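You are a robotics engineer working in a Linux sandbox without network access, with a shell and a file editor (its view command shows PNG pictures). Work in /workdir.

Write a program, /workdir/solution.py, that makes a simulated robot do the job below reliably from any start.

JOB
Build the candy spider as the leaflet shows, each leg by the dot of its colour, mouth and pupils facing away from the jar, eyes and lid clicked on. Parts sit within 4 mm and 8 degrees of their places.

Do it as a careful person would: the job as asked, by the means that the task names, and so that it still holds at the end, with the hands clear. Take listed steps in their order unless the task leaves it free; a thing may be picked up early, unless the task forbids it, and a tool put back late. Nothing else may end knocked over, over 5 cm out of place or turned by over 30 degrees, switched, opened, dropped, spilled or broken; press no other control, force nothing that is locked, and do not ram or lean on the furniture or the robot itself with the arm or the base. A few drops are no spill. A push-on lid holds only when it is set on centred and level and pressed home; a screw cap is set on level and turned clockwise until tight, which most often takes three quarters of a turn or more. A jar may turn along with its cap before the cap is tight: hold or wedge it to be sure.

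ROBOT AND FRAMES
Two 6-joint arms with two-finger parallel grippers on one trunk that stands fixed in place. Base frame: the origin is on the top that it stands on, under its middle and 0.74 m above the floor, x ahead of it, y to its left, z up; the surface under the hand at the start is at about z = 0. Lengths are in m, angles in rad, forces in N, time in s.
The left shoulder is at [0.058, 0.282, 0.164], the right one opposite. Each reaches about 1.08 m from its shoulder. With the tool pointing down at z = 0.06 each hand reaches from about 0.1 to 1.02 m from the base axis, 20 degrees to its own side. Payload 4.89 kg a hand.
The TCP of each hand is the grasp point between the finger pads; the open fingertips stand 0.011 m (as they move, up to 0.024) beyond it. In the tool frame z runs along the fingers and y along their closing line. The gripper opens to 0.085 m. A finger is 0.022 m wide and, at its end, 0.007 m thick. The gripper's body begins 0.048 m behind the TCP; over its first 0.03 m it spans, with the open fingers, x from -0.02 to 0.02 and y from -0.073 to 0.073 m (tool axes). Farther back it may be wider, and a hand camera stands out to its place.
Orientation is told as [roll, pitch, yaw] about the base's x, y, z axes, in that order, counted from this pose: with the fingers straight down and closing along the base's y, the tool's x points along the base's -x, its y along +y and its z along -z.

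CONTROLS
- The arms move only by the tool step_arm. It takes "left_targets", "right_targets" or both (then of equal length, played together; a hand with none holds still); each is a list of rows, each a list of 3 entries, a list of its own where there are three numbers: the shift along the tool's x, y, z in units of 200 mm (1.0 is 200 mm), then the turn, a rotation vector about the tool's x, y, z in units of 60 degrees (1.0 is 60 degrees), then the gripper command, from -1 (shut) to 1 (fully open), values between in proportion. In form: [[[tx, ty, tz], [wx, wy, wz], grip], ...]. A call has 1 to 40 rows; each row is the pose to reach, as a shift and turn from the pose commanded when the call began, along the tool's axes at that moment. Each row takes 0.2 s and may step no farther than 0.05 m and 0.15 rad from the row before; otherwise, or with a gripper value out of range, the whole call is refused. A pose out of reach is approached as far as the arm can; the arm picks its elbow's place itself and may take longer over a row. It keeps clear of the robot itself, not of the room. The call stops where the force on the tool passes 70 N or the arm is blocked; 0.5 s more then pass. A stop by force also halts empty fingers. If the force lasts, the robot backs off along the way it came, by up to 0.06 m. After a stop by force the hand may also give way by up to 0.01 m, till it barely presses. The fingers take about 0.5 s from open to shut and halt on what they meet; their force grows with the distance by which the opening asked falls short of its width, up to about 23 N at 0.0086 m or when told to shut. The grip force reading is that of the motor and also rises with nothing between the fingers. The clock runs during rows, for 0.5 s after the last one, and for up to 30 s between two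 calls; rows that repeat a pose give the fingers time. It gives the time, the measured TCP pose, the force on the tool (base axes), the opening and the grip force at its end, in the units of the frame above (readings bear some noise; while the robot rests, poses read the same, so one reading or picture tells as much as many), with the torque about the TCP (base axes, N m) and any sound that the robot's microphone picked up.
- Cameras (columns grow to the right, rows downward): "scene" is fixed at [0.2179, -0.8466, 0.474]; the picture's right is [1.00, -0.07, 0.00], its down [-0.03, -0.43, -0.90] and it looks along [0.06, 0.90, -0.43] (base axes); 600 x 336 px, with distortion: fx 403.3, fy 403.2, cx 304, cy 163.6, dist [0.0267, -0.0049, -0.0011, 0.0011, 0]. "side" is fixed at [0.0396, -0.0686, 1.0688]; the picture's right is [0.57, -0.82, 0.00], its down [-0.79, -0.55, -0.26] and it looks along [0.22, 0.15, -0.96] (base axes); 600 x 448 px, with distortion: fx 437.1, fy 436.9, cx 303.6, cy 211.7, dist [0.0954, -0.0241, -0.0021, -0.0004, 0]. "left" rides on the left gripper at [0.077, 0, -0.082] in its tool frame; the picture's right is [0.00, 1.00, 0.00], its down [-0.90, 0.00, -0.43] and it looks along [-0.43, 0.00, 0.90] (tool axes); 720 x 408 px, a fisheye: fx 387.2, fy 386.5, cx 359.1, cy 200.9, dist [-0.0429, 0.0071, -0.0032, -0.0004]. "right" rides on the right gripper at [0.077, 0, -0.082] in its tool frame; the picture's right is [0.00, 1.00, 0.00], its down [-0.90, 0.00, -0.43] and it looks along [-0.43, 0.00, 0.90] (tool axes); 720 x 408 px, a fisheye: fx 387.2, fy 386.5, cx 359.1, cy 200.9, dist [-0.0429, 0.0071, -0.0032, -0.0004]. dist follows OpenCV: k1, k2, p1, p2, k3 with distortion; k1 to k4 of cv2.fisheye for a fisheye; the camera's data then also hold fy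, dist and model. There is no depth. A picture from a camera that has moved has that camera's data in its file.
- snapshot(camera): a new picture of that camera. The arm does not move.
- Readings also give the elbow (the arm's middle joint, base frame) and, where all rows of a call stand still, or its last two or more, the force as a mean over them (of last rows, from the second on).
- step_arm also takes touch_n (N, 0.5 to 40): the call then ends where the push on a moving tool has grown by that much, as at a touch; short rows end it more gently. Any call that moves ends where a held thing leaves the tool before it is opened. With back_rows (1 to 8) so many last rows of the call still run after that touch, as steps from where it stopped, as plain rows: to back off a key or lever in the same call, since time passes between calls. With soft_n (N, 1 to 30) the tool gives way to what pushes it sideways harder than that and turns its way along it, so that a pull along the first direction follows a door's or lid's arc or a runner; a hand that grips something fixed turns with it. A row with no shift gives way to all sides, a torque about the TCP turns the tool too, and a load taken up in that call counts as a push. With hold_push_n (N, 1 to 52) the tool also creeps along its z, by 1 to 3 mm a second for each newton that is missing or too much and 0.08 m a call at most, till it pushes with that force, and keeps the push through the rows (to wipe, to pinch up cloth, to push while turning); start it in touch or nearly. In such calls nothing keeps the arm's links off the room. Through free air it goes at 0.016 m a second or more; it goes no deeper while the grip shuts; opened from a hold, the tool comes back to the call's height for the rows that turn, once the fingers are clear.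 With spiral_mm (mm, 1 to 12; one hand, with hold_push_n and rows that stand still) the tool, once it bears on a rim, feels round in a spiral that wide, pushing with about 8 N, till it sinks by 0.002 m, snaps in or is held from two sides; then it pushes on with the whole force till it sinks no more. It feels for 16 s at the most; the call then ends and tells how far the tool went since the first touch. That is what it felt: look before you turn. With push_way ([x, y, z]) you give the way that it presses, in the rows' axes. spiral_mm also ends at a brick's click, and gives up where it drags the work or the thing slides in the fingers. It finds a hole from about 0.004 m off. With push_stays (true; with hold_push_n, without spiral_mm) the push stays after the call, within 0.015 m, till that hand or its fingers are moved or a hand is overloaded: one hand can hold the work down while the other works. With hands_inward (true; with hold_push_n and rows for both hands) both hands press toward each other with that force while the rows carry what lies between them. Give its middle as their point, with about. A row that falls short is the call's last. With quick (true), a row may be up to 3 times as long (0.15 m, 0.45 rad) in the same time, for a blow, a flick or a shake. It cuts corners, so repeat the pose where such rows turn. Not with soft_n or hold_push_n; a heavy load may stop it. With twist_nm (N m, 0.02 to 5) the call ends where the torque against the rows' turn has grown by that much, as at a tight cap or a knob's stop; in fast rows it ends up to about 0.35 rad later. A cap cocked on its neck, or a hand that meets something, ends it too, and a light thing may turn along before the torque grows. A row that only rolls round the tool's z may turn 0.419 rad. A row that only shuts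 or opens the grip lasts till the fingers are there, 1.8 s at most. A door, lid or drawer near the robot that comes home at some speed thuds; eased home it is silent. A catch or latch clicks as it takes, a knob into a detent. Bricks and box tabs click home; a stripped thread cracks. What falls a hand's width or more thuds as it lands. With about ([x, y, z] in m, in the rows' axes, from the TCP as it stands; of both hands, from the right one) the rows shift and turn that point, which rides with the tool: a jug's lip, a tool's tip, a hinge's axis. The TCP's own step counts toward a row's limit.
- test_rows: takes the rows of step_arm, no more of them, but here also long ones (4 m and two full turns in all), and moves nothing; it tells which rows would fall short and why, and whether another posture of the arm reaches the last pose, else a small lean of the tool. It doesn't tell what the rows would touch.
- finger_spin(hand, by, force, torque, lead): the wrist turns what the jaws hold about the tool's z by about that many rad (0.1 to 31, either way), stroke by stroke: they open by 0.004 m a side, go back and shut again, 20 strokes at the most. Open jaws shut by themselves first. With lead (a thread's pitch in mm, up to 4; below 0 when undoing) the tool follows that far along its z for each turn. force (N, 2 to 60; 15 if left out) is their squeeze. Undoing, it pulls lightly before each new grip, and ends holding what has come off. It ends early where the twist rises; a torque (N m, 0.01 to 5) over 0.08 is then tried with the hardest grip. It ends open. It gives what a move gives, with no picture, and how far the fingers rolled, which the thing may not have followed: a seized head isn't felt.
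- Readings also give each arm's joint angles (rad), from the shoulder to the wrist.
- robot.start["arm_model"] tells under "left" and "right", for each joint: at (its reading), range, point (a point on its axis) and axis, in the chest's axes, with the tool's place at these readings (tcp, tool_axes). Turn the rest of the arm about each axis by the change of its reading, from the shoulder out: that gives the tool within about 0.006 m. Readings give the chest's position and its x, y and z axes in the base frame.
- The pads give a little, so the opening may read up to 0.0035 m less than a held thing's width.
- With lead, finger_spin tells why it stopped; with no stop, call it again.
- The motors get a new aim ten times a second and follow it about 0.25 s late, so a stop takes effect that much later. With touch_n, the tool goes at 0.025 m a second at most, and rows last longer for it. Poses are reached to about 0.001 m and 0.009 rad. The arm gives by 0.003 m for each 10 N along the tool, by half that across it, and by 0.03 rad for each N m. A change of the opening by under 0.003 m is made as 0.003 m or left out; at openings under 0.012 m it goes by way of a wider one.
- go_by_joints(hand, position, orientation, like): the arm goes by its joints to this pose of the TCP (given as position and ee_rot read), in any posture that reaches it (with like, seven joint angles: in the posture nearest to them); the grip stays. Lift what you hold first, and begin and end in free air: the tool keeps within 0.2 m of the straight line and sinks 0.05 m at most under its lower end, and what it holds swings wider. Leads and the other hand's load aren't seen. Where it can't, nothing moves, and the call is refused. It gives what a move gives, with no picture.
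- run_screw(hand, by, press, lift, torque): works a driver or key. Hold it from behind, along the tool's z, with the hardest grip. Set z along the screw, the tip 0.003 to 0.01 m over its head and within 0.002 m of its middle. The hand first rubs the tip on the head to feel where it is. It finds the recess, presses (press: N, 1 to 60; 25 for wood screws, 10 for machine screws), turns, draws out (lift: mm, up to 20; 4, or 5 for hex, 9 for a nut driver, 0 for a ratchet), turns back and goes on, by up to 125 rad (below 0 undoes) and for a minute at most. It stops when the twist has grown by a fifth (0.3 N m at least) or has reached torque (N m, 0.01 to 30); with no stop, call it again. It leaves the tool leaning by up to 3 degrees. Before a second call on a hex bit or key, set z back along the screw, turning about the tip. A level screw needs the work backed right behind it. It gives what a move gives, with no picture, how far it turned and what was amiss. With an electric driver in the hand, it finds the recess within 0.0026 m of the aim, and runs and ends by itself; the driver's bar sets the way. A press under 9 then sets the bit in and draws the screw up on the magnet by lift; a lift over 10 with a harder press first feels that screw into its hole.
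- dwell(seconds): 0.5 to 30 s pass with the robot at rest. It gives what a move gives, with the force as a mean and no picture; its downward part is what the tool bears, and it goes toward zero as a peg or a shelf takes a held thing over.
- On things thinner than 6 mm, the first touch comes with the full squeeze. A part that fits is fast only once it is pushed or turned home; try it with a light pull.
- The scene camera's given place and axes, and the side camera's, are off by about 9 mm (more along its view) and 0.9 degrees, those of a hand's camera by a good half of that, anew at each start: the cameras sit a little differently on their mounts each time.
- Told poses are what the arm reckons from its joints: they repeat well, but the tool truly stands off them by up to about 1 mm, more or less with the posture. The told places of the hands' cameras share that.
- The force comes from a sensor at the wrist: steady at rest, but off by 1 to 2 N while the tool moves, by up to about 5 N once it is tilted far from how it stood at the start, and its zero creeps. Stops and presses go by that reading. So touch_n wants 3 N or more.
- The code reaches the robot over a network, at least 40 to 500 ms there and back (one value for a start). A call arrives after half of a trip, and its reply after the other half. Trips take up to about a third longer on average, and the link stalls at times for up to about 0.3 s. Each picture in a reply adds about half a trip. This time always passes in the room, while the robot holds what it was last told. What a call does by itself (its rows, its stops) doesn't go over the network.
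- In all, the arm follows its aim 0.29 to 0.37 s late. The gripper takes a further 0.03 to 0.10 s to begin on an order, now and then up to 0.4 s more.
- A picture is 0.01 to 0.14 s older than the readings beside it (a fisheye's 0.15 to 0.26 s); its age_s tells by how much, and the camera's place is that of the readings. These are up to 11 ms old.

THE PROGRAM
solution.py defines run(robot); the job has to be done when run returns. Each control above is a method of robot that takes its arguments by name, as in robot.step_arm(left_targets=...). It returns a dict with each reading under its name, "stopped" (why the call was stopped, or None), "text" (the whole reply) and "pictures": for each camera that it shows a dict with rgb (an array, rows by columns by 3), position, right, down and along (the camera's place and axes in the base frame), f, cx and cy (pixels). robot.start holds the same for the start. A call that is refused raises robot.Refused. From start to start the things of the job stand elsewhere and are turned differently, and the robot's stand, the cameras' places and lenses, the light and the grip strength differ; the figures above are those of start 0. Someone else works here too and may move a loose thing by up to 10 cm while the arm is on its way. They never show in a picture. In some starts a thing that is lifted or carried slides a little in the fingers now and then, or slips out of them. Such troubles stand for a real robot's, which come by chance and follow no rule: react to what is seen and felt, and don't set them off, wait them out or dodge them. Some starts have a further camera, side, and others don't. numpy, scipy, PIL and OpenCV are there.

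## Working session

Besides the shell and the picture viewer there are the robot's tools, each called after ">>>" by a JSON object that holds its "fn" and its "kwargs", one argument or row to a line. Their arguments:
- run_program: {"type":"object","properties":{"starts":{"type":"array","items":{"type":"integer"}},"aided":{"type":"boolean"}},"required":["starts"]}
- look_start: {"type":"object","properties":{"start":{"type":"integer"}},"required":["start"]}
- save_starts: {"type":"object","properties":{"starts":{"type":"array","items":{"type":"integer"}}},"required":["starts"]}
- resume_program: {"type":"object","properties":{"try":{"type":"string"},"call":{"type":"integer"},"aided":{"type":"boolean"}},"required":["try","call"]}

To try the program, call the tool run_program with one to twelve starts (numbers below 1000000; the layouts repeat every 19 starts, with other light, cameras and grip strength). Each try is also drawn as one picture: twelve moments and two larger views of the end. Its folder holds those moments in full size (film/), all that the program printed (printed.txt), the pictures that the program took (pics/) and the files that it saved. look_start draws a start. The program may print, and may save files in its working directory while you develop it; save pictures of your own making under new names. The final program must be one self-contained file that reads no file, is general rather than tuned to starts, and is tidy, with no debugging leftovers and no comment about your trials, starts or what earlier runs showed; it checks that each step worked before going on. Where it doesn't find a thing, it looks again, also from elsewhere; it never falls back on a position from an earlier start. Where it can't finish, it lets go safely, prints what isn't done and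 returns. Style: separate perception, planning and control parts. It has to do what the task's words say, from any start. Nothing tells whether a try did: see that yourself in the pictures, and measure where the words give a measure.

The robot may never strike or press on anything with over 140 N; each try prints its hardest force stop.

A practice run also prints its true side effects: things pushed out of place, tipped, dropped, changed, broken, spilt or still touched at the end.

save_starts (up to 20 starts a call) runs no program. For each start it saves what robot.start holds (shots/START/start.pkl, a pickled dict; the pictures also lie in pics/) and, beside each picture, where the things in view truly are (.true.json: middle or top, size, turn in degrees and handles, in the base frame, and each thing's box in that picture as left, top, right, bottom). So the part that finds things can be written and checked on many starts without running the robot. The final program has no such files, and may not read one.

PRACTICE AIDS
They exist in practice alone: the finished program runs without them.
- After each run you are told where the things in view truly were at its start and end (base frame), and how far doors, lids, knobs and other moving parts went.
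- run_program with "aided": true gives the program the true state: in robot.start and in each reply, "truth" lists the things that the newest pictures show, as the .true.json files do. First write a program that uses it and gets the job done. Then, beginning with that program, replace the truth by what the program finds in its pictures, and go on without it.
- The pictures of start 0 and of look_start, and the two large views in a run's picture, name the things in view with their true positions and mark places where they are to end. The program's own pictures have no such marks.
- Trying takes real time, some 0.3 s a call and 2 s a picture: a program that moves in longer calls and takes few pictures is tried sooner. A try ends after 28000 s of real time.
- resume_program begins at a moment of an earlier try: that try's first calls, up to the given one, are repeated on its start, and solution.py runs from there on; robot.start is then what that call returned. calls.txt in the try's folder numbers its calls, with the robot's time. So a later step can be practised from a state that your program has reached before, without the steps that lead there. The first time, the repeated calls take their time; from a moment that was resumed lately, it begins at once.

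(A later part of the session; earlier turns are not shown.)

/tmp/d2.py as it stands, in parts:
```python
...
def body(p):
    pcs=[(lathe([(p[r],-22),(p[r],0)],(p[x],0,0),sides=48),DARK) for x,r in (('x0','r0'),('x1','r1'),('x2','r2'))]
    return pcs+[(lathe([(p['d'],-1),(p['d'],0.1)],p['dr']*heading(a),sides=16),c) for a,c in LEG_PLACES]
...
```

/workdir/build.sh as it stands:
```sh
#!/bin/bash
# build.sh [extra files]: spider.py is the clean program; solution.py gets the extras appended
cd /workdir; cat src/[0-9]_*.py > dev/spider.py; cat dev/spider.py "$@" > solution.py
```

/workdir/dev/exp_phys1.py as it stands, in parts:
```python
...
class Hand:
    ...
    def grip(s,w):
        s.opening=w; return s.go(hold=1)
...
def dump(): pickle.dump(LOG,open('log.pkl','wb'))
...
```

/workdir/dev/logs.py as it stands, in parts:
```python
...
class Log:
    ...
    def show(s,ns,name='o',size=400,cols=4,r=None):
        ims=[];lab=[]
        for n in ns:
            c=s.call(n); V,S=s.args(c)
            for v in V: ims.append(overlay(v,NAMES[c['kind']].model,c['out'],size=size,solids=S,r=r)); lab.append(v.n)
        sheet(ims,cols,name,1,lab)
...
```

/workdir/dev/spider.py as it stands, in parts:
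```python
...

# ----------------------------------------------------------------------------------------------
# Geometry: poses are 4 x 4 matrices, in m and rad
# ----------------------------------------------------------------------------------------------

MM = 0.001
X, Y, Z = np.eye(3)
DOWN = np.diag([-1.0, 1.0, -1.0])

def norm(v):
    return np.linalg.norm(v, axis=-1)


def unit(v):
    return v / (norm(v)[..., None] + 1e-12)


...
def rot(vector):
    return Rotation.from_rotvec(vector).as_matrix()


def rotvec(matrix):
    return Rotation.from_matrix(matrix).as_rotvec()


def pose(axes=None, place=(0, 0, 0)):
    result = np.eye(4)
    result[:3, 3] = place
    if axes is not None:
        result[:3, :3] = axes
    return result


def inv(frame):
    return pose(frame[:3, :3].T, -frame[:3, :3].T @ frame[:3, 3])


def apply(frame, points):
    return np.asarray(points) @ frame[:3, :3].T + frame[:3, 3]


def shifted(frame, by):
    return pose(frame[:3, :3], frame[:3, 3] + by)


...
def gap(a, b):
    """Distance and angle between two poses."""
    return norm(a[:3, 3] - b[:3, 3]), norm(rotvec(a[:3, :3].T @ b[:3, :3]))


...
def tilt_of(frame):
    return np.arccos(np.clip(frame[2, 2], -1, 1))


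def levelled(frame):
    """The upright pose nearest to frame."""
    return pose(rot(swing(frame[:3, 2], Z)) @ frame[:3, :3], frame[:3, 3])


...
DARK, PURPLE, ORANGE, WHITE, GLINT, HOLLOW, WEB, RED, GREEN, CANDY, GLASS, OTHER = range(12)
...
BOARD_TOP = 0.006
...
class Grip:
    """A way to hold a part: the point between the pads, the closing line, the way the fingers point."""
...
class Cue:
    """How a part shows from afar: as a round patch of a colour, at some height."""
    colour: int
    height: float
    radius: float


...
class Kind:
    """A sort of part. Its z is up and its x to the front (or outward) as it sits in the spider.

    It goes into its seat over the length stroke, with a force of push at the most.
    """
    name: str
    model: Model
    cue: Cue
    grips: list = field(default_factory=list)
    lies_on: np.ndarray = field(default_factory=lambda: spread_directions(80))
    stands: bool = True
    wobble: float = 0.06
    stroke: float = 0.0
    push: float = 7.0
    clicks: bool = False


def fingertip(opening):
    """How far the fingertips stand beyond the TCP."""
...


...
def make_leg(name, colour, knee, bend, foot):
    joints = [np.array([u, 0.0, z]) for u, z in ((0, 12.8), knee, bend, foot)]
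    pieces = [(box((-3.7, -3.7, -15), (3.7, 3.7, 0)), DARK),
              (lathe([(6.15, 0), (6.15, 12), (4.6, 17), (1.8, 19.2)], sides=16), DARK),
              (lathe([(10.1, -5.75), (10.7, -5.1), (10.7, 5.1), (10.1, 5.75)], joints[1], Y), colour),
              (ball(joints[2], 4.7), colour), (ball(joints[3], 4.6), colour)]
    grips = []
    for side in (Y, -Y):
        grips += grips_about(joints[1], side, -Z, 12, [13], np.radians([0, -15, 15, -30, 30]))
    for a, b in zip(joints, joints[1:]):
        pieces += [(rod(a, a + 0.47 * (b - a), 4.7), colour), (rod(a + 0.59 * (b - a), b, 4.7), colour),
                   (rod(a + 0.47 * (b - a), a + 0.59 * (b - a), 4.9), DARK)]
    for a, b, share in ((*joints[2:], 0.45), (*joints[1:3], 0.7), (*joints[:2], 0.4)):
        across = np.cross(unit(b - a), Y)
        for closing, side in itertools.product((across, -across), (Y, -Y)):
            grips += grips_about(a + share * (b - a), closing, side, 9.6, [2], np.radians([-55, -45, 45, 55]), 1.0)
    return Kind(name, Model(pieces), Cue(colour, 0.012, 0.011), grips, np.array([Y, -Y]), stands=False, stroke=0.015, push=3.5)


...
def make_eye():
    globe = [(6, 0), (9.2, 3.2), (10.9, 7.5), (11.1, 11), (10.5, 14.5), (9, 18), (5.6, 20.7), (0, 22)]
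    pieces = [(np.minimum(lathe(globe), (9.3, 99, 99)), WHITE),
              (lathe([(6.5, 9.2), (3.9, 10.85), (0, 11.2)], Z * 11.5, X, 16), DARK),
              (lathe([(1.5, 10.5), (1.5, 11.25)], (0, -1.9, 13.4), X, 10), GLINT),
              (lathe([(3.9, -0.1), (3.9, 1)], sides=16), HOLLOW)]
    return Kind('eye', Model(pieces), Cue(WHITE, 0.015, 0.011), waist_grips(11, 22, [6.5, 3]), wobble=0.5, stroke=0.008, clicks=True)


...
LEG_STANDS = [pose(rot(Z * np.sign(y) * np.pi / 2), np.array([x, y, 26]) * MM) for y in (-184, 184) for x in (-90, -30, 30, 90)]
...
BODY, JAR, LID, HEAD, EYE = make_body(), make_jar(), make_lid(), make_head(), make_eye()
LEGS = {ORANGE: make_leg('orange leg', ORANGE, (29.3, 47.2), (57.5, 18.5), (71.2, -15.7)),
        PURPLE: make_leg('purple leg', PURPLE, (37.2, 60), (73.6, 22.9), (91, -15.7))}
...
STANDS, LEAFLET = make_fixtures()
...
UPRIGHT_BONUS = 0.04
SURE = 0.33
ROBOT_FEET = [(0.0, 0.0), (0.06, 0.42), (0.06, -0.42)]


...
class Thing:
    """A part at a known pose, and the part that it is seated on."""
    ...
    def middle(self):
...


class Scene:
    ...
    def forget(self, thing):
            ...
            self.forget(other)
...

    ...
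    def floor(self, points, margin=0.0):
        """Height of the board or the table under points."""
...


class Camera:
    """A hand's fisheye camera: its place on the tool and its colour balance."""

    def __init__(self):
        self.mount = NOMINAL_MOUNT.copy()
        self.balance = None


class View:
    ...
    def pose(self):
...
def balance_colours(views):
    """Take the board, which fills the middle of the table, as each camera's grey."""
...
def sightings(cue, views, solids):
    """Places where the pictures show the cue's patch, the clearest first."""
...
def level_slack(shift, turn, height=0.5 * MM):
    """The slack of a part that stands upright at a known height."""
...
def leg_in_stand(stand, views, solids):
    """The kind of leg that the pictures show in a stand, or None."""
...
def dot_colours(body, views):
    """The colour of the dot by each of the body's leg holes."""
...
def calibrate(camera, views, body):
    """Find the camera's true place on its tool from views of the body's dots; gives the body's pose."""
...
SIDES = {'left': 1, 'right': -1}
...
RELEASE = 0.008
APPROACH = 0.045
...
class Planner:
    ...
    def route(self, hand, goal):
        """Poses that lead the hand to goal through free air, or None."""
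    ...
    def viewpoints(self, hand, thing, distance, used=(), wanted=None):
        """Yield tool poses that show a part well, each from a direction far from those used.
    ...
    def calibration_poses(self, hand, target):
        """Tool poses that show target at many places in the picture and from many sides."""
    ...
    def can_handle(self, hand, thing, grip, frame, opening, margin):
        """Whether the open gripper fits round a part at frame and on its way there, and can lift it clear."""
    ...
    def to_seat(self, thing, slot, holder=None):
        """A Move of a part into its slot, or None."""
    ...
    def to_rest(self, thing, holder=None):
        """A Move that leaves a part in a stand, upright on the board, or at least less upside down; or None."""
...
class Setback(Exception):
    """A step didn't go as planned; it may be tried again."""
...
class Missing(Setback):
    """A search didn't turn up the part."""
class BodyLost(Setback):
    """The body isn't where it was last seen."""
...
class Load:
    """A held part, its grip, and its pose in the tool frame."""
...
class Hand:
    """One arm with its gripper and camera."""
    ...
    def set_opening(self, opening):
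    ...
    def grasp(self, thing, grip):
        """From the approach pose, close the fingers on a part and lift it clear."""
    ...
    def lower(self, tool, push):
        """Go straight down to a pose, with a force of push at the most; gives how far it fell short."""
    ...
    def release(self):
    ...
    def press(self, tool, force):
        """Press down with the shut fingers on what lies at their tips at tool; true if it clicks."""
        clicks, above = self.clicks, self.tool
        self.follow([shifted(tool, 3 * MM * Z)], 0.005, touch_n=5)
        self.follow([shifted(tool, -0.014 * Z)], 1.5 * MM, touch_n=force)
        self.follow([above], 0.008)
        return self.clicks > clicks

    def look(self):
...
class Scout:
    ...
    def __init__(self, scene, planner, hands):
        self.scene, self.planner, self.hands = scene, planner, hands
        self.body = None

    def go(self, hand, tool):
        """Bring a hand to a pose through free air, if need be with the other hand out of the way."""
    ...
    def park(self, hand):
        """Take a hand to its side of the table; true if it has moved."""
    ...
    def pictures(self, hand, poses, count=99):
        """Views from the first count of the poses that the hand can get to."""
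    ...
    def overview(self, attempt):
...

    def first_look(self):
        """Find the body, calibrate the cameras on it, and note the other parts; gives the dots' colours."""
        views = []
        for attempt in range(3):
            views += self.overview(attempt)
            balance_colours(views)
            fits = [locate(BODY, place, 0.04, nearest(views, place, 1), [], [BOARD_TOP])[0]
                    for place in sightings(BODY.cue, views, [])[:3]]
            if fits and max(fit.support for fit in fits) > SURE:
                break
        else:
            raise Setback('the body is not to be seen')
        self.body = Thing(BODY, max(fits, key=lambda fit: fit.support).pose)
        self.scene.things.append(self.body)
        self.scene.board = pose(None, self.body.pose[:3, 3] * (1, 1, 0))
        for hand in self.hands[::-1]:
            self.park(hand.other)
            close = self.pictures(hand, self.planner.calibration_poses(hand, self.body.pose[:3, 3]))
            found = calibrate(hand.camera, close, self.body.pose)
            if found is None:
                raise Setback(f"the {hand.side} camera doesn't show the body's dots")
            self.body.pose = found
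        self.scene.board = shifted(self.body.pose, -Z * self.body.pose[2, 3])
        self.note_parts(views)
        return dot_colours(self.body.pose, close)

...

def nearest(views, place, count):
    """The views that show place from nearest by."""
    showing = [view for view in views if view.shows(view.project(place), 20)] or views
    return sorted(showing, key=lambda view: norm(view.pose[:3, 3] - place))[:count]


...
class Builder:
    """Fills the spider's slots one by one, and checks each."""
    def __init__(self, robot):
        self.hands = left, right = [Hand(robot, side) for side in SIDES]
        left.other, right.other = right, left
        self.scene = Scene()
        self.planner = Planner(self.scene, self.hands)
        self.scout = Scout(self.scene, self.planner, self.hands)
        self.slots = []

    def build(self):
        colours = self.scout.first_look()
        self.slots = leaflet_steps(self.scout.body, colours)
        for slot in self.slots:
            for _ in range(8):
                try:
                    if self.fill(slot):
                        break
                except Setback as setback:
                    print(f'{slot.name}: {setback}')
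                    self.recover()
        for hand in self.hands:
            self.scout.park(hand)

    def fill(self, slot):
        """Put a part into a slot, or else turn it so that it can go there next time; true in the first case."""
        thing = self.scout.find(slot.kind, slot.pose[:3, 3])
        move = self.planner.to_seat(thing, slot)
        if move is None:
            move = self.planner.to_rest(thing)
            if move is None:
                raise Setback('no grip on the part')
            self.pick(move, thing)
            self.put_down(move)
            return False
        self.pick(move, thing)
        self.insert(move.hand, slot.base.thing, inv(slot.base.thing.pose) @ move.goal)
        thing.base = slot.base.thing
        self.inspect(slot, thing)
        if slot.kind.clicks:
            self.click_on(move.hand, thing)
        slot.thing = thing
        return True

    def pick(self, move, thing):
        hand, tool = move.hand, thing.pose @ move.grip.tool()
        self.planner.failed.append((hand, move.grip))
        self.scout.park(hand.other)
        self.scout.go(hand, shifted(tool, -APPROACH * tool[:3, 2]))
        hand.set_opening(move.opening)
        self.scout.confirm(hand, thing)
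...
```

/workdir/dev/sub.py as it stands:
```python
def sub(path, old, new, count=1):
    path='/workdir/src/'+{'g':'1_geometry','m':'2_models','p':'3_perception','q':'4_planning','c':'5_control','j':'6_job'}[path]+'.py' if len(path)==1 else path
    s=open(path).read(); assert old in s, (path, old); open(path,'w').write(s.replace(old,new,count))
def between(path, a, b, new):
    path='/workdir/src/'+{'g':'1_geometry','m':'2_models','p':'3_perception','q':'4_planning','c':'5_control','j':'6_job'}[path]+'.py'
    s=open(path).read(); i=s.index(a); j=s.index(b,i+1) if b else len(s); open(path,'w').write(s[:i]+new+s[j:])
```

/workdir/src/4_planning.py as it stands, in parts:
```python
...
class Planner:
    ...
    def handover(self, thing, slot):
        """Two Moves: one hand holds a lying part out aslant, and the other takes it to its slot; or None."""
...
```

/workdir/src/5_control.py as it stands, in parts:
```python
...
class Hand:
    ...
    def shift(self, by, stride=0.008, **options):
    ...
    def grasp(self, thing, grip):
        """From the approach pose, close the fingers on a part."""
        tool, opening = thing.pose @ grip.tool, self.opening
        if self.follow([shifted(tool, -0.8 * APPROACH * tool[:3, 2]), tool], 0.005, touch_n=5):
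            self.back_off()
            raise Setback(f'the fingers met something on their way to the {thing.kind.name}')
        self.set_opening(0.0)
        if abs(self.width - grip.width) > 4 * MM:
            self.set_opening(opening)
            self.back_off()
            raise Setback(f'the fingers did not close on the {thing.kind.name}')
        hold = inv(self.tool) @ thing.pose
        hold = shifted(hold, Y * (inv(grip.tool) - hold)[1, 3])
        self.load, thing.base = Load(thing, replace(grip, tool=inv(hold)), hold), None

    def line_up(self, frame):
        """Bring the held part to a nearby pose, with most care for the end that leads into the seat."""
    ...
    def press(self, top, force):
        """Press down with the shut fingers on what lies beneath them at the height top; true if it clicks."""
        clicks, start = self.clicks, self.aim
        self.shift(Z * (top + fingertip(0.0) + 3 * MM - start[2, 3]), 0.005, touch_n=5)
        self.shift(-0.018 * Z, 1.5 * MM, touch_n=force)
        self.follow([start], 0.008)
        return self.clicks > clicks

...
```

```bash
cd /workdir && ./py - <<'EOF'
from sub import *
sub('c','''        hold = inv(self.tool) @ thing.pose
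        hold = shifted(hold, Y * (inv(grip.tool) - hold)[1, 3])
        self.load, thing.base = Load(thing, replace(grip, tool=inv(hold)), hold), None
''','''        self.load = Load(thing, grip, inv(grip.tool))
''')
between('j','    def first_look(self):','def nearest(','''    def find_body(self):
        """Look the table over till the body is found; gives the views taken."""
        views = []
        for attempt in range(3):
            views += self.overview(attempt)
            if self.hands[0].camera.balance is None:
                balance_colours(views)
            fits = [locate(BODY, place, 0.04, nearest(views, place, 1), [], [BOARD_TOP])
                    for place in sightings(BODY.cue, views, [])[:3]]
            if fits and max(fit.support for fit in fits) > SURE:
                self.scene.move(self.body, max(fits, key=lambda fit: fit.support).pose)
                return views
        raise BodyLost('the body is not to be seen')

    def first_look(self):
        """Find the body, calibrate the cameras on it, and note the other parts; gives the dots' colours."""
        views = self.find_body()
        self.scene.things.append(self.body)
        self.scene.board = pose(None, self.body.pose[:3, 3] * (1, 1, 0))
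        for hand in self.hands[::-1]:
            self.park(hand.other)
            close = self.pictures(hand, self.planner.calibration_poses(hand, self.body.pose[:3, 3]))
            found = calibrate(hand.camera, close, self.body.pose)
            if found is None:
                raise Setback(f"the {hand.side} camera doesn't show the body's dots")
            self.body.pose = found
        self.scene.board = shifted(self.body.pose, -Z * self.body.pose[2, 3])
        for stand in (self.scene.board @ stand for stand in LEG_STANDS):
            self.scene.things.append(Thing(leg_in_stand(stand, nearest(views, stand[:3, 3], 3)), stand, sure=True))
        for kind in (JAR, LID, HEAD, EYE, EYE):
            self.scene.things += itertools.islice(self.candidates(kind, views), 1)
        return dot_colours(self.body.pose, close)

    def candidates(self, kind, views):
        """Yield parts of a kind that the views seem to show, apart from those known."""
        solids = self.scene.solids()
        for place in sightings(kind.cue, views, solids)[:5]:
            fit = locate(kind, place, kind.cue.spread, nearest(views, place, 3), solids, [self.scene.floor(place)])
            if fit.support > 0.8 * SURE:
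                yield Thing(kind, fit.pose)

    def close_views(self, thing, count, wanted=None):
        """Views of a part from several sides, by the hand on its side where that can get there."""
        views = []
        for hand in sorted(self.hands, key=lambda hand: -SIDES[hand.side] * thing.middle[1]):
            if len(views) < count and not hand.load:
                if not hand.other.load:
                    self.park(hand.other)
                poses = self.planner.viewpoints(hand, thing, 0.125 + 1.1 * thing.kind.model.radius, (), wanted)
                views += self.pictures(hand, poses, count - len(views))
        return views

    def survey(self, thing):
        """Measure a loose part's pose from close by, following it if it has moved a little; false if it isn't there."""
        kind = thing.kind
        for _ in range(3):
            expected, solids = thing.middle, self.scene.solids([thing])
            views = self.close_views(thing, 4 if kind is EYE else 3)
            if not views:
                return False
            raised = tilt_of(thing.pose) < 0.5 and thing.pose[2, 3] > 0.024
            fit = locate(kind, expected, 0.008, views, solids, self.scene.floors(expected), thing.pose if raised else None)
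            for place in [place for place in sightings(kind.cue, views, solids) if norm(place - expected) < 0.14][:2]:
                if norm((apply(fit.pose, kind.model.middle) - place)[:2]) > kind.cue.spread or fit.support < 1.2 * SURE:
                    other = locate(kind, place, kind.cue.spread, views, solids, self.scene.floors(place))
                    fit = max(fit, other, key=lambda fit: fit.merit)
            thing.pose = fit.pose
            if fit.support < SURE or norm(thing.middle - expected) < 0.03:
                break
        thing.sure = fit.support > SURE
        return thing.sure

    def search(self, kind):
        """Look the table over for one more part of a kind; gives it, or None."""
        for attempt in range(3):
            for thing in self.candidates(kind, self.overview(attempt)):
                self.scene.things.append(thing)
                if self.survey(thing):
                    return thing
                self.scene.forget(thing)
        return None

    def find(self, kind, near):
        """A loose part of a kind, well measured: a known one, those that lie first, or else one that a search turns up."""
        known = [thing for thing in self.scene.things if thing.kind is kind and thing.base is None]
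        for thing in sorted(known, key=lambda thing: (tilt_of(thing.pose) < 0.5, norm(thing.middle - near))):
            if thing.sure or self.survey(thing):
                return thing
            self.scene.forget(thing)
        thing = self.search(kind)
        if thing is None:
            raise Missing(f'no {kind.name} is to be found')
        return thing

    def follow_up(self, thing):
        """Find where a part has fallen."""
        thing.pose = pose(rot(X * np.pi / 2))
        thing.pose = shifted(thing.pose, thing.fell_at * (1, 1, 0) + Z * thing.kind.cue.height - thing.middle)
        if not self.survey(thing):
            self.scene.forget(thing)
            self.search(thing.kind)

    def confirm(self, hand, thing):
        """Check from the approach pose that a part is still there, and correct its place."""
        fit = fit_edges(thing.kind.model, thing.pose, [hand.look()], self.scene.solids([thing]), level_slack(2 * MM, 0.005))
        if fit.support < 0.75 * SURE or gap(fit.pose, thing.pose)[0] > 4 * MM:
            raise Setback(f'the {thing.kind.name} is no longer where it was')
        thing.pose = fit.pose

    def post_observer(self, hand):
        """Bring the other hand's camera to where it sees the held part from the side."""
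        thing = hand.load.thing
        own = unit(apply(hand.tool, hand.camera.mount[:3, 3]) - thing.middle)
        return self.pictures(hand.other, self.planner.viewpoints(hand.other, thing, 0.21, [own]), 1)

    def track(self, views, slot):
        """Measure the body in views of the spider, and the head too if the slot sits on that."""
        fit = register(views, self.body.pose, self.scene.solids([self.body]))
        if fit.support < BODY_SURE:
            raise BodyLost('the body is no longer where it was')
        self.scene.move(self.body, fit.pose)
        if slot.base.kind is HEAD:
            head = slot.base.thing
            fit = refit(HEAD, slot.base.pose, views, self.scene.solids([head]))
            if fit.support > SURE:
                self.scene.move(head, fit.pose)

    def measure_hold(self, hand, views):
        """Find how the held part lies in the fingers."""
        load, thing = hand.load, hand.load.thing
        gripped = inv(load.grip.tool)
        fit = refit(thing.kind, hand.tool @ gripped, views, self.scene.solids([thing]), hand.tool[:3, :3], load.grip.play)
        if fit.support < 0.75 * SURE:
            raise Setback(f"the {thing.kind.name} doesn't lie in the fingers as it should")
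        thing.pose, load.hold = fit.pose, inv(hand.tool) @ fit.pose
        distance, angle = gap(load.hold, gripped)
        if distance > 4 * MM or angle > 0.07:
            load.grip = replace(load.grip, tool=inv(load.hold))


''')
between('j','    def build(self):',None,'''    def build(self):
        try:
            self.slots = leaflet_steps(self.scout.body, self.scout.first_look())
        except Setback as setback:
            print(f'Nothing is built: {setback}.')
        for slot in self.slots:
            if slot.base.thing:
                self.persist(slot)
        self.finish()

    def persist(self, slot):
        """Try for a slot till it is filled, or there is no more hope."""
        for _ in range(ATTEMPTS):
            try:
                self.recover()
                self.fill(slot)
            except Setback as setback:
                print(f'{slot.name}: {setback}')
                self.setback = setback
            if slot.thing or isinstance(self.setback, Missing):
                return

    def fill(self, slot):
        """Put a part into a slot, or else turn one so that it can go there next time."""
        thing = self.scout.find(slot.kind, slot.pose[:3, 3])
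        move = self.planner.to_seat(thing, slot)
        if move:
            self.pick(move, thing)
        elif slot.kind.stands:
            move = self.planner.to_rest(thing)
            self.pick(move, thing)
            self.put_down(move)
            return
        else:
            lift, move = self.planner.handover(thing, slot) or (None, None)
            self.pick(lift, thing)
            self.hand_over(lift, move, thing)
        clicks = sum(hand.clicks for hand in self.hands)
        seat = inv(slot.base.thing.pose) @ move.goal
        self.insert(move.hand, slot, seat)
        upright = levelled(move.hand.tool @ pose(DOWN))[:3, :3] @ DOWN
        self.inspect(move.hand, slot, thing)
        if slot.kind.clicks:
            self.click_on(move.hand, thing, upright, clicks)
        slot.thing, thing.base, thing.pose = thing, slot.base.thing, slot.pose

    def pick(self, move, thing):
        thing.sure = False
        if move is None:
            raise Setback(f'there is no way to take the {thing.kind.name}')
        hand, tool = move.hand, thing.pose @ move.grip.tool
        self.planner.failed.append((hand, move.grip))
        self.scout.park(hand.other)
        self.scout.go(hand, shifted(tool, -APPROACH * tool[:3, 2]))
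        hand.set_opening(move.opening)
        self.scout.confirm(hand, thing)
        hand.grasp(thing, move.grip)
        hand.shift(Z * (thing.kind.stroke + 0.012))
        self.planner.failed.pop()

    def hand_over(self, lift, move, thing):
        giver, taker = lift.hand, move.hand
        self.scout.go(giver, lift.goal @ inv(giver.load.hold))
        taker.set_opening(move.opening)
        for _ in range(2):
            tool = thing.pose @ move.grip.tool
            self.scout.go(taker, shifted(tool, -APPROACH * tool[:3, 2]))
            self.scout.measure_hold(giver, [taker.look(), giver.look()])
        taker.grasp(thing, move.grip)
        giver.release()
        self.scout.park(giver)

    def put_down(self, move):
        """Set the held part on the board, by touch."""
        hand, thing = move.hand, move.hand.load.thing
        self.scout.go(hand, shifted(move.goal, 0.02 * Z) @ inv(hand.load.hold))
        hand.lower(move.goal[2, 3] - 0.004, 3.5)
        hand.release()
        if not thing.kind.stands:
            hand.dropped = thing

    def insert(self, hand, slot, seat):
        """Carry the held part to its seat, line it up by sight, lower it by touch and let go."""
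        thing, base = hand.load.thing, slot.base.thing
        self.scout.go(hand, shifted(self.planner.hover(slot.kind, base.pose @ seat), 4 * MM * Z) @ inv(hand.load.hold))
        self.scout.post_observer(hand)
        for nudge in NUDGES:
            self.align(hand, slot, shifted(seat, nudge))
            hand.lower((base.pose @ seat)[2, 3] - 0.5 * MM, slot.kind.push)
            self.measure(hand, slot)
            distance, angle = misfit(thing, base.pose @ seat)
            if distance < 3 * MM + 1.5 * MM * slot.kind.clicks and angle < 0.1:
                hand.release()
                return
            hand.shift(Z * (self.planner.hover(slot.kind, base.pose @ seat) - thing.pose)[2, 3])
        raise Setback("the part doesn't go in")

    def align(self, hand, slot, seat):
        """Bring the held part to just above its seat."""
        thing = hand.load.thing
        for _ in range(4):
            self.measure(hand, slot)
            goal = slot.base.thing.pose @ seat
            hover = self.planner.hover(slot.kind, goal)
            distance, angle = norm((thing.pose - hover)[:2, 3]), misfit(thing, hover)[1]
            if distance > 0.008 or angle > 0.1:
                if not self.planner.can_handle(hand, thing, Grip(inv(hand.load.hold), 0), goal, hand.width + RELEASE, 0):
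                    raise Setback('the part has slid too far in the fingers')
                self.scout.go(hand, hover @ inv(hand.load.hold))
            hand.line_up(hover)
            if distance < 2 * MM and angle < 0.035:
                return

    def measure(self, hand, slot):
        views = [hand.look(), hand.other.look()]
        self.scout.track(views, slot)
        self.scout.measure_hold(hand, views)

    def inspect(self, hand, slot, thing):
        """Check that a part sits in its slot; an eye is seen from the front, for its pupil."""
        if slot.kind is EYE:
            views = self.scout.close_views(thing, 3, unit(slot.pose[:3, 0] + Z))
        else:
            views = [hand.look(), hand.other.look()]
        self.scout.track(views, slot)
        solids = self.scene.solids([thing])
        if slot.kind is EYE:
            fit = locate(EYE, thing.middle, 3 * MM, views, solids, [slot.pose[2, 3] + MM])
        else:
            fit = refit(slot.kind, slot.pose, views, solids)
        thing.pose = fit.pose
        distance, angle = misfit(thing, slot.pose)
        if fit.support < 0.75 * SURE or distance > 3.5 * MM or angle > slot.kind.leeway:
            raise Setback("the part doesn't sit in its place")

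    def click_on(self, hand, thing, axes, clicks):
        """Press a seated part home with the fingertips; clicks is how many had been heard before it was set on."""
        top = apply(thing.pose, thing.kind.model.outline[:, 2].max() * Z)
        self.scout.park(hand.other)
        self.scout.go(hand, pose(axes, top + Z * (fingertip(0.0) + 0.025)))
        hand.set_opening(0.0)
        for force in (24, 36):
            hand.press(top[2], force)
            if sum(hand.clicks for hand in self.hands) > clicks:
                return
        raise Setback("the part doesn't click")

    def recover(self):
        """After a setback: get the hands clear, put down what they hold, and find what has moved."""
        setback, self.setback = self.setback, None
        for hand in self.hands:
            if hand.load or (isinstance(setback, Mishap) and hand.tool[2, 3] < 0.2):
                hand.shift(0.03 * Z, touch_n=15)
        if isinstance(setback, BodyLost):
            self.scout.find_body()
        for hand in self.hands:
            if hand.load:
                self.let_go(hand)
        for hand in self.hands:
            if hand.dropped:
                thing, hand.dropped = hand.dropped, None
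                self.scout.follow_up(thing)

    def let_go(self, hand):
        """Put the held part down: in a free spot, or else on whatever is beneath it."""
        thing, move = hand.load.thing, self.planner.to_rest(hand.load.thing, hand)
        if move and self.planner.route(hand, shifted(move.goal, 0.02 * Z) @ inv(hand.load.hold)):
            self.put_down(move)
        else:
            hand.lower(thing.pose[2, 3] - thing.lowest, 3.5)
            hand.release()
            hand.dropped = thing

    def finish(self):
        """Leave the hands empty and clear, and tell what isn't done."""
        for hand in self.hands:
            try:
                if hand.load:
                    hand.shift(0.03 * Z, touch_n=15)
                    self.let_go(hand)
                self.scout.park(hand)
            except Setback as setback:
                print(f'{hand.side} hand: {setback}')
        undone = [slot.name for slot in self.slots if slot.thing is None]
        if undone:
            print('Not done: ' + ', '.join(undone) + '.')


def run(robot):
    Builder(robot).build()
''')
sub('j','''        thing.pose = pose(rot(X * np.pi / 2))
        thing.pose = shifted(thing.pose, thing.fell_at * (1, 1, 0) + Z * thing.kind.cue.height - thing.middle)
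''','''        place, lying = thing.middle * (1, 1, 0) + Z * thing.kind.cue.height, rot(X * np.pi / 2)
        thing.pose = pose(lying, place - lying @ thing.kind.model.middle)
''')
sub('j',"        self.body = None\n","        self.body = Thing(BODY, np.eye(4))\n")
sub('j',"        self.slots = []\n","        self.slots, self.setback = [], None\n")
sub('j','''# ----------------------------------------------------------------------------------------------


class Scout''','''# ----------------------------------------------------------------------------------------------

ATTEMPTS = 10
NUDGES = np.array([(0, 0, 0), (0, 0, 0), (1, 0, 0), (-1, 0, 0), (0, 1, 0), (0, -1, 0)]) * 1.3 * MM


class Scout''')
sub('c','''at the height top; true if it clicks."""
        clicks, start = self.clicks, self.aim''','''at the height top."""
        start = self.aim''')
sub('c',"        return self.clicks > clicks\n","")
sub('p',"SURE = 0.33\n","SURE = 0.33\nBODY_SURE = 0.5\n")
sub('p','''

class Camera:''','''
    def floors(self, place):
        """The heights on which a part near place might rest."""
        return sorted({float(self.floor(place, margin)) for margin in (-0.015, 0.015)})


class Camera:''')
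sub('m','''as a round patch of a colour, at some height."""
    colour: int
    height: float
    radius: float
''','''as a round patch of a colour, at some height, within spread of its middle."""
    colour: int
    height: float
    radius: float
    spread: float = 0.012
''')
sub('m',"Cue(colour, 0.012, 0.011)","Cue(colour, 0.012, 0.011, 0.04)")
sub('m',"    push: float = 7.0\n","    push: float = 7.0\n    leeway: float = 0.11\n")
sub('m',"stroke=0.008, clicks=True)","stroke=0.008, leeway=0.08, clicks=True)")
EOF
cat > dev/hook.py <<'EOF'


# ---------------- development trace (not part of the program) ----------------
import pickle as _pk, time as _tm, traceback as _tb, os as _os, json as _js
np.set_printoptions(linewidth=200,suppress=True,precision=4)
_LOG=[]; _TR=open('trace.txt','w'); _N=[0,0]; _TRUTH={}; _CFG=globals().get('_CFG',{})
_NAMES={'spider body':BODY,'globe jar':JAR,'cobweb lid':LID,'spider head':HEAD,'googly eye':EYE,'short spider leg':LEGS[ORANGE],'long spider leg':LEGS[PURPLE]}
_KINDS={k.name:k for k in _NAMES.values()}
def _t(*a): _print(*a,file=_TR,flush=True)
_print=print
def print(*a,**k):
    _print(*a,**k); _t('!!!',*a)
class _Robot:
    def __init__(s,r): s.r=r; s.start=r.start; s.truth=None; s.last=r.start; s.seen=[]
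    def snapshot(s,**k):
        r=s.r.snapshot(**k); _N[0]+=1; s.truth=r.get('truth'); s.pic=r['pictures'][k['camera']]; return r
    def step_arm(s,**k):
        side='left' if 'left_targets' in k else 'right'; rows=k[side+'_targets']
        r=s.last=s.r.step_arm(**k); _N[0]+=1
        extra=[l for l in r['text'].split('\n') if l.strip() and not l.startswith(('left_','right_','left joints','right joints','chest','time','stopped'))]
        _t(f'    #{_N[0]} {side[0]} n{len(rows)} t{r["time"]:.0f}',np.array(r[side+'_position']),'F',np.array(r[side+'_ft_force']),'w',r[side+'_grip_width'],{a:b for a,b in k.items() if 'targets' not in a} or '',(r['stopped'] or '')[:80],extra or '')
        return r
    def __getattr__(s,n): return getattr(s.r,n)
_look=Hand.look
def _hlook(h):
    v=_look(h); pic=dict(h.robot.pic); pic['rgb']=cv2.imencode('.jpg',pic['rgb'],[1,97,cv2.IMWRITE_JPEG_SAMPLING_FACTOR,cv2.IMWRITE_JPEG_SAMPLING_FACTOR_444])[1]
    v.n=_N[0]; v.truth=h.robot.truth
    _LOG.append(dict(n=v.n,pic=pic,side=h.side,tool=h.tool,width=h.width,other=(h.other.tool,h.other.width),truth=v.truth,camera=dict(h.camera.__dict__)))
    return v
Hand.look=_hlook
def _key(m):
    for k in _NAMES.values():
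        if k.model is m: return k.name
    return 'leaflet' if m is LEAFLET else STANDS.index(m)
def _err(kind,T,views):
    tr=[t for v in views for t in (v.truth or []) if _NAMES.get(t['name']) is kind]
    if not tr: return ''
    mid=apply(T,kind.model.middle); t=min(tr[::-1],key=lambda t:norm(np.array(t['centre'])-mid))
    yaw=np.degrees(np.arctan2(T[1,0],T[0,0]))-(t['yaw']+(90 if kind is BODY else 0 if 'leg' in kind.name else -90))
    return f'ERR {((mid-t["centre"])*1000).round(1)} '+('' if kind.model.round else f'yaw {(yaw+180)%360-180:.1f} ')+f'tilt {np.degrees(tilt_of(T)):.1f}/{t["tilt"]}'
def _rec(fn,views,solids,**k): _LOG.append(dict(fn=fn,views=[(v.n,v.tool) for v in views],solids=[(_key(m),T) for m,T in solids],**k))
_locate=locate
def locate(kind,place,spread,views,solids,floors,hint=None):
    t0=_tm.time(); f=_locate(kind,place,spread,views,solids,floors,hint)
    _rec('locate',views,solids,kind=kind.name,place=place,spread=spread,floors=floors,hint=hint,out=f.pose,support=f.support)
    _t(f'  locate {kind.name} {[v.n for v in views]} at {apply(f.pose,kind.model.middle).round(4)} tilt {np.degrees(tilt_of(f.pose)):.0f} s{f.support:.2f} m{f.merit:.2f}',_err(kind,f.pose,views),f'{_tm.time()-t0:.1f}s'); return f
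_refit=refit
def refit(kind,start,views,solids,*a):
    f=_refit(kind,start,views,solids,*a)
    _rec('refit',views,solids,kind=kind.name,start=start,out=f.pose,support=f.support,more=a)
    _t(f'  refit {kind.name} {[v.n for v in views]} d {(start[:3,:3].T@(apply(f.pose,kind.model.middle)-apply(start,kind.model.middle))*1000).round(1)} r {np.degrees(rotvec(start[:3,:3].T@f.pose[:3,:3])).round(1)} s{f.support:.2f}',_err(kind,f.pose,views)); return f
_register=register
def register(views,body,solids):
    _rec('register',views,solids,start=body); before=[v.tool for v in views]; f=_register(views,body,solids)
    _t(f'  register d {((f.pose-body)[:2,3]*1000).round(1)} r {np.degrees(rotvec(f.pose[:3,:3]@body[:3,:3].T))[2]:.2f} s{f.support:.2f} others',*[((apply(v.tool@inv(b),body[:3,3])-body[:3,3])*1000).round(1)[:2] for v,b in zip(views[1:],before[1:])],_err(BODY,f.pose,views)); return f
def _wrap(cls,name,show):
    fn=getattr(cls,name)
    def w(s,*a,**k):
        t0=_tm.time(); r=fn(s,*a,**k); _t(show(s,r,*a),f'{_tm.time()-t0:.1f}s'); return r
    setattr(cls,name,w)
def _mv(m): return f'{m.hand.side} cl {m.grip.tool[:3,1].round(2)} po {m.grip.tool[:3,2].round(2)} at {m.grip.tool[:3,3].round(3)} open {m.opening:.3f} goal {m.goal[:3,3].round(3)} tilt {np.degrees(tilt_of(m.goal)):.0f}' if m else 'None'
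_wrap(Planner,'choose',lambda s,m,th,goals,*a:f'  choose {th.kind.name} of {len(goals)}: '+_mv(m))
_wrap(Planner,'handover',lambda s,m,*a:'  handover '+(' | '.join(map(_mv,m)) if m else 'None'))
_wrap(Hand,'lower',lambda s,r,h,*a:f'  lower short {(s.load.thing.pose[2,3]-h)*1000:.1f}')
_misfit=misfit
def misfit(thing,frame):
    r=_misfit(thing,frame); T=inv(frame)@thing.pose; tip=thing.kind.model.outline[:,2].min()*Z
    _t(f'  misfit {thing.kind.name} {r[0]*1000:.1f}mm {np.degrees(r[1]):.1f}deg tip {((apply(T,tip)-tip)*1000).round(1)} rot {np.degrees(rotvec(T[:3,:3])).round(1)}'); return r
_confirm=Scout.confirm
def _sconfirm(s,hand,thing):
    global fit_edges
    fe=fit_edges
    def spy(model,start,views,solids,*a):
        f=fe(model,start,views,solids,*a); _rec('confirm',views,solids,kind=thing.kind.name,start=start,out=f.pose,support=f.support)
        _t(f'  confirm {thing.kind.name} {[v.n for v in views]} d {((f.pose-start)[:3,3]*1000).round(1)} s{f.support:.2f}',_err(thing.kind,f.pose,views)); return f
    fit_edges=spy
    try: return _confirm(s,hand,thing)
    finally: fit_edges=fe
Scout.confirm=_sconfirm
def _state(b):
    T=b.scene.things; ix=lambda t: None if t is None else T.index(t)
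    return dict(things=[(t.kind.name,t.pose,ix(t.base),t.sure) for t in T],board=b.scene.board,slots=[ix(s.thing) for s in b.slots],colours=b._colours,
                hands=[(dict(h.camera.__dict__),h.tool,h.aim,h.width,h.opening) for h in b.hands],last={k:v for k,v in b.hands[0].robot.last.items() if k!='pictures'})
_fill=Builder.fill
def _bfill(s,slot):
    _t(f'== {slot.name} (call {_N[0]}, {_tm.time()-_T0:.0f}s)'); _LOG.append(dict(state=_state(s),call=_N[0],slot=slot.name))
    if _CFG.get('stop') and _CFG['stop'](s,slot): raise SystemExit
    return _fill(s,slot)
Builder.fill=_bfill
_first=Scout.first_look
def _sfirst(s):
    S=_CFG.get('state')
    if not S: c=_first(s)
    else:
        T=[Thing(_KINDS[k],P,None,sure) for k,P,_,sure in S['things']]
        for t,(_,_,b,_) in zip(T,S['things']): t.base=None if b is None else T[b]
        s.body.pose=T[0].pose
        for t in T: t.base=s.body if t.base is T[0] else t.base
        s.scene.things[:]=[s.body]+T[1:]; s.scene.board=S['board']; c=S['colours']
        for h,(cam,h.tool,h.aim,h.width,h.opening) in zip(s.hands,S['hands']): h.camera.__dict__.update(cam)
    _B[0]._colours=c; return c
Scout.first_look=_sfirst
_steps=leaflet_steps
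def leaflet_steps(body,colours):
    slots=_steps(body,colours); S=_CFG.get('state')
    for slot,i in zip(slots,S['slots'] if S else []): slot.thing=None if i is None else _B[0].scene.things[i]
    return slots
_persist=Builder.persist
def _bpersist(s,slot):
    if slot.thing is None and not (_CFG.get('skip') and _CFG['skip'](slot)): _persist(s,slot)
Builder.persist=_bpersist
_B=[None]; _T0=_tm.time()
def run(robot):
    R=_Robot(robot)
    if _CFG.get('resume'):
        path,call=_CFG['resume']; _N[0]=call
        _CFG['state']=[e['state'] for e in _pk.load(open(f'/workdir/runs/{path}/log.pkl','rb')) if e.get('call')==call][-1]; R.start=R.last=_CFG['state']['last']
    try: _B[0]=Builder(R); _B[0].build()
    except SystemExit: pass
    except Exception: _t(_tb.format_exc()); raise
    finally: _pk.dump(_LOG,open('log.pkl','wb')); _t('END',_N[0],f'{_tm.time()-_T0:.0f}s')
EOF
./build.sh dev/hook.py; sed -i 's/\[0\]$//' /dev/null; cat dev/t_plan.py; python3 -m pyflakes dev/spider.py 2>&1 | head
```

```text
from data import *; import time,re
# offline: can every slot be planned in every layout?
class Stub:
    def __init__(s,side): s.side=side; s.camera=Camera(); s.load=None; s.width=s.opening=OPEN
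txt=open('/workdir/layouts.txt').read().split('== ')[1:]
for blk in txt:
    n=int(blk.split()[0]); sc=Scene(); L,R=Stub('left'),Stub('right'); L.other,R.other=R,L; P=Planner(sc,[L,R]); L.tool,R.tool=P.parking(L),P.parking(R)
    for line in blk.splitlines()[1:]:
        m=re.match(r'\s*([a-z ]+?) \[(.*?)\] \[.*?\] (\S+) (\S+)',line)
        if m and m[1] in KINDS and 'leg' not in m[1]:
            k=KINDS[m[1]]; A=rot(Z*np.radians(float(m[3])+(90 if k is BODY else -90))); c=np.array(eval(m[2]))
            T=pose(A,c-A@k.model.middle); T[2,3]=(0.006 if c[2]-k.model.middle[2]+k.model.outline[:,2].min()>0.003 else 0)-k.model.outline[:,2].min()
            sc.things.append(Thing(k,T))
    body=[t for t in sc.things if t.kind is BODY][0]; sc.board=shifted(body.pose,-Z*body.pose[2,3])
    for st in LEG_STANDS: sc.things.append(Thing(LEGS[ORANGE if st[1,3]<0 else PURPLE],sc.board@st))
    out=[]; t0=time.time()
    for slot in leaflet_steps(body,[c for _,c in LEG_PLACES]):
        c=[t for t in sc.things if t.kind is slot.kind and t.base is None]
        if not c: out.append('?'); slot.thing=Thing(slot.kind,slot.pose); continue
        th=min(c,key=lambda t:norm(t.middle-slot.pose[:3,3])); m=P.to_seat(th,slot)
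        if m is None:
            r=P.to_rest(th); out.append(slot.name+':NONE/'+('rest' if r else 'NONE'))
        else:
            tool=m.goal@m.grip.tool(); cam=apply(tool,NOMINAL_MOUNT[:3,3]); out.append(f'{m.hand.side[0]}{np.degrees(np.arccos(-tool[2,2])):.0f}{"i" if norm((cam-body.pose[:3,3])[:2])<norm((tool-body.pose)[:2,3]) else "o"}')
        th.pose=slot.pose if m is None else m.goal; th.base=slot.base.thing; slot.thing=th
    print(n,' '.join(out),round(time.time()-t0,1),flush=True)
python3.13: No module named pyflakessed: couldn't edit /dev/null: not a regular file
```

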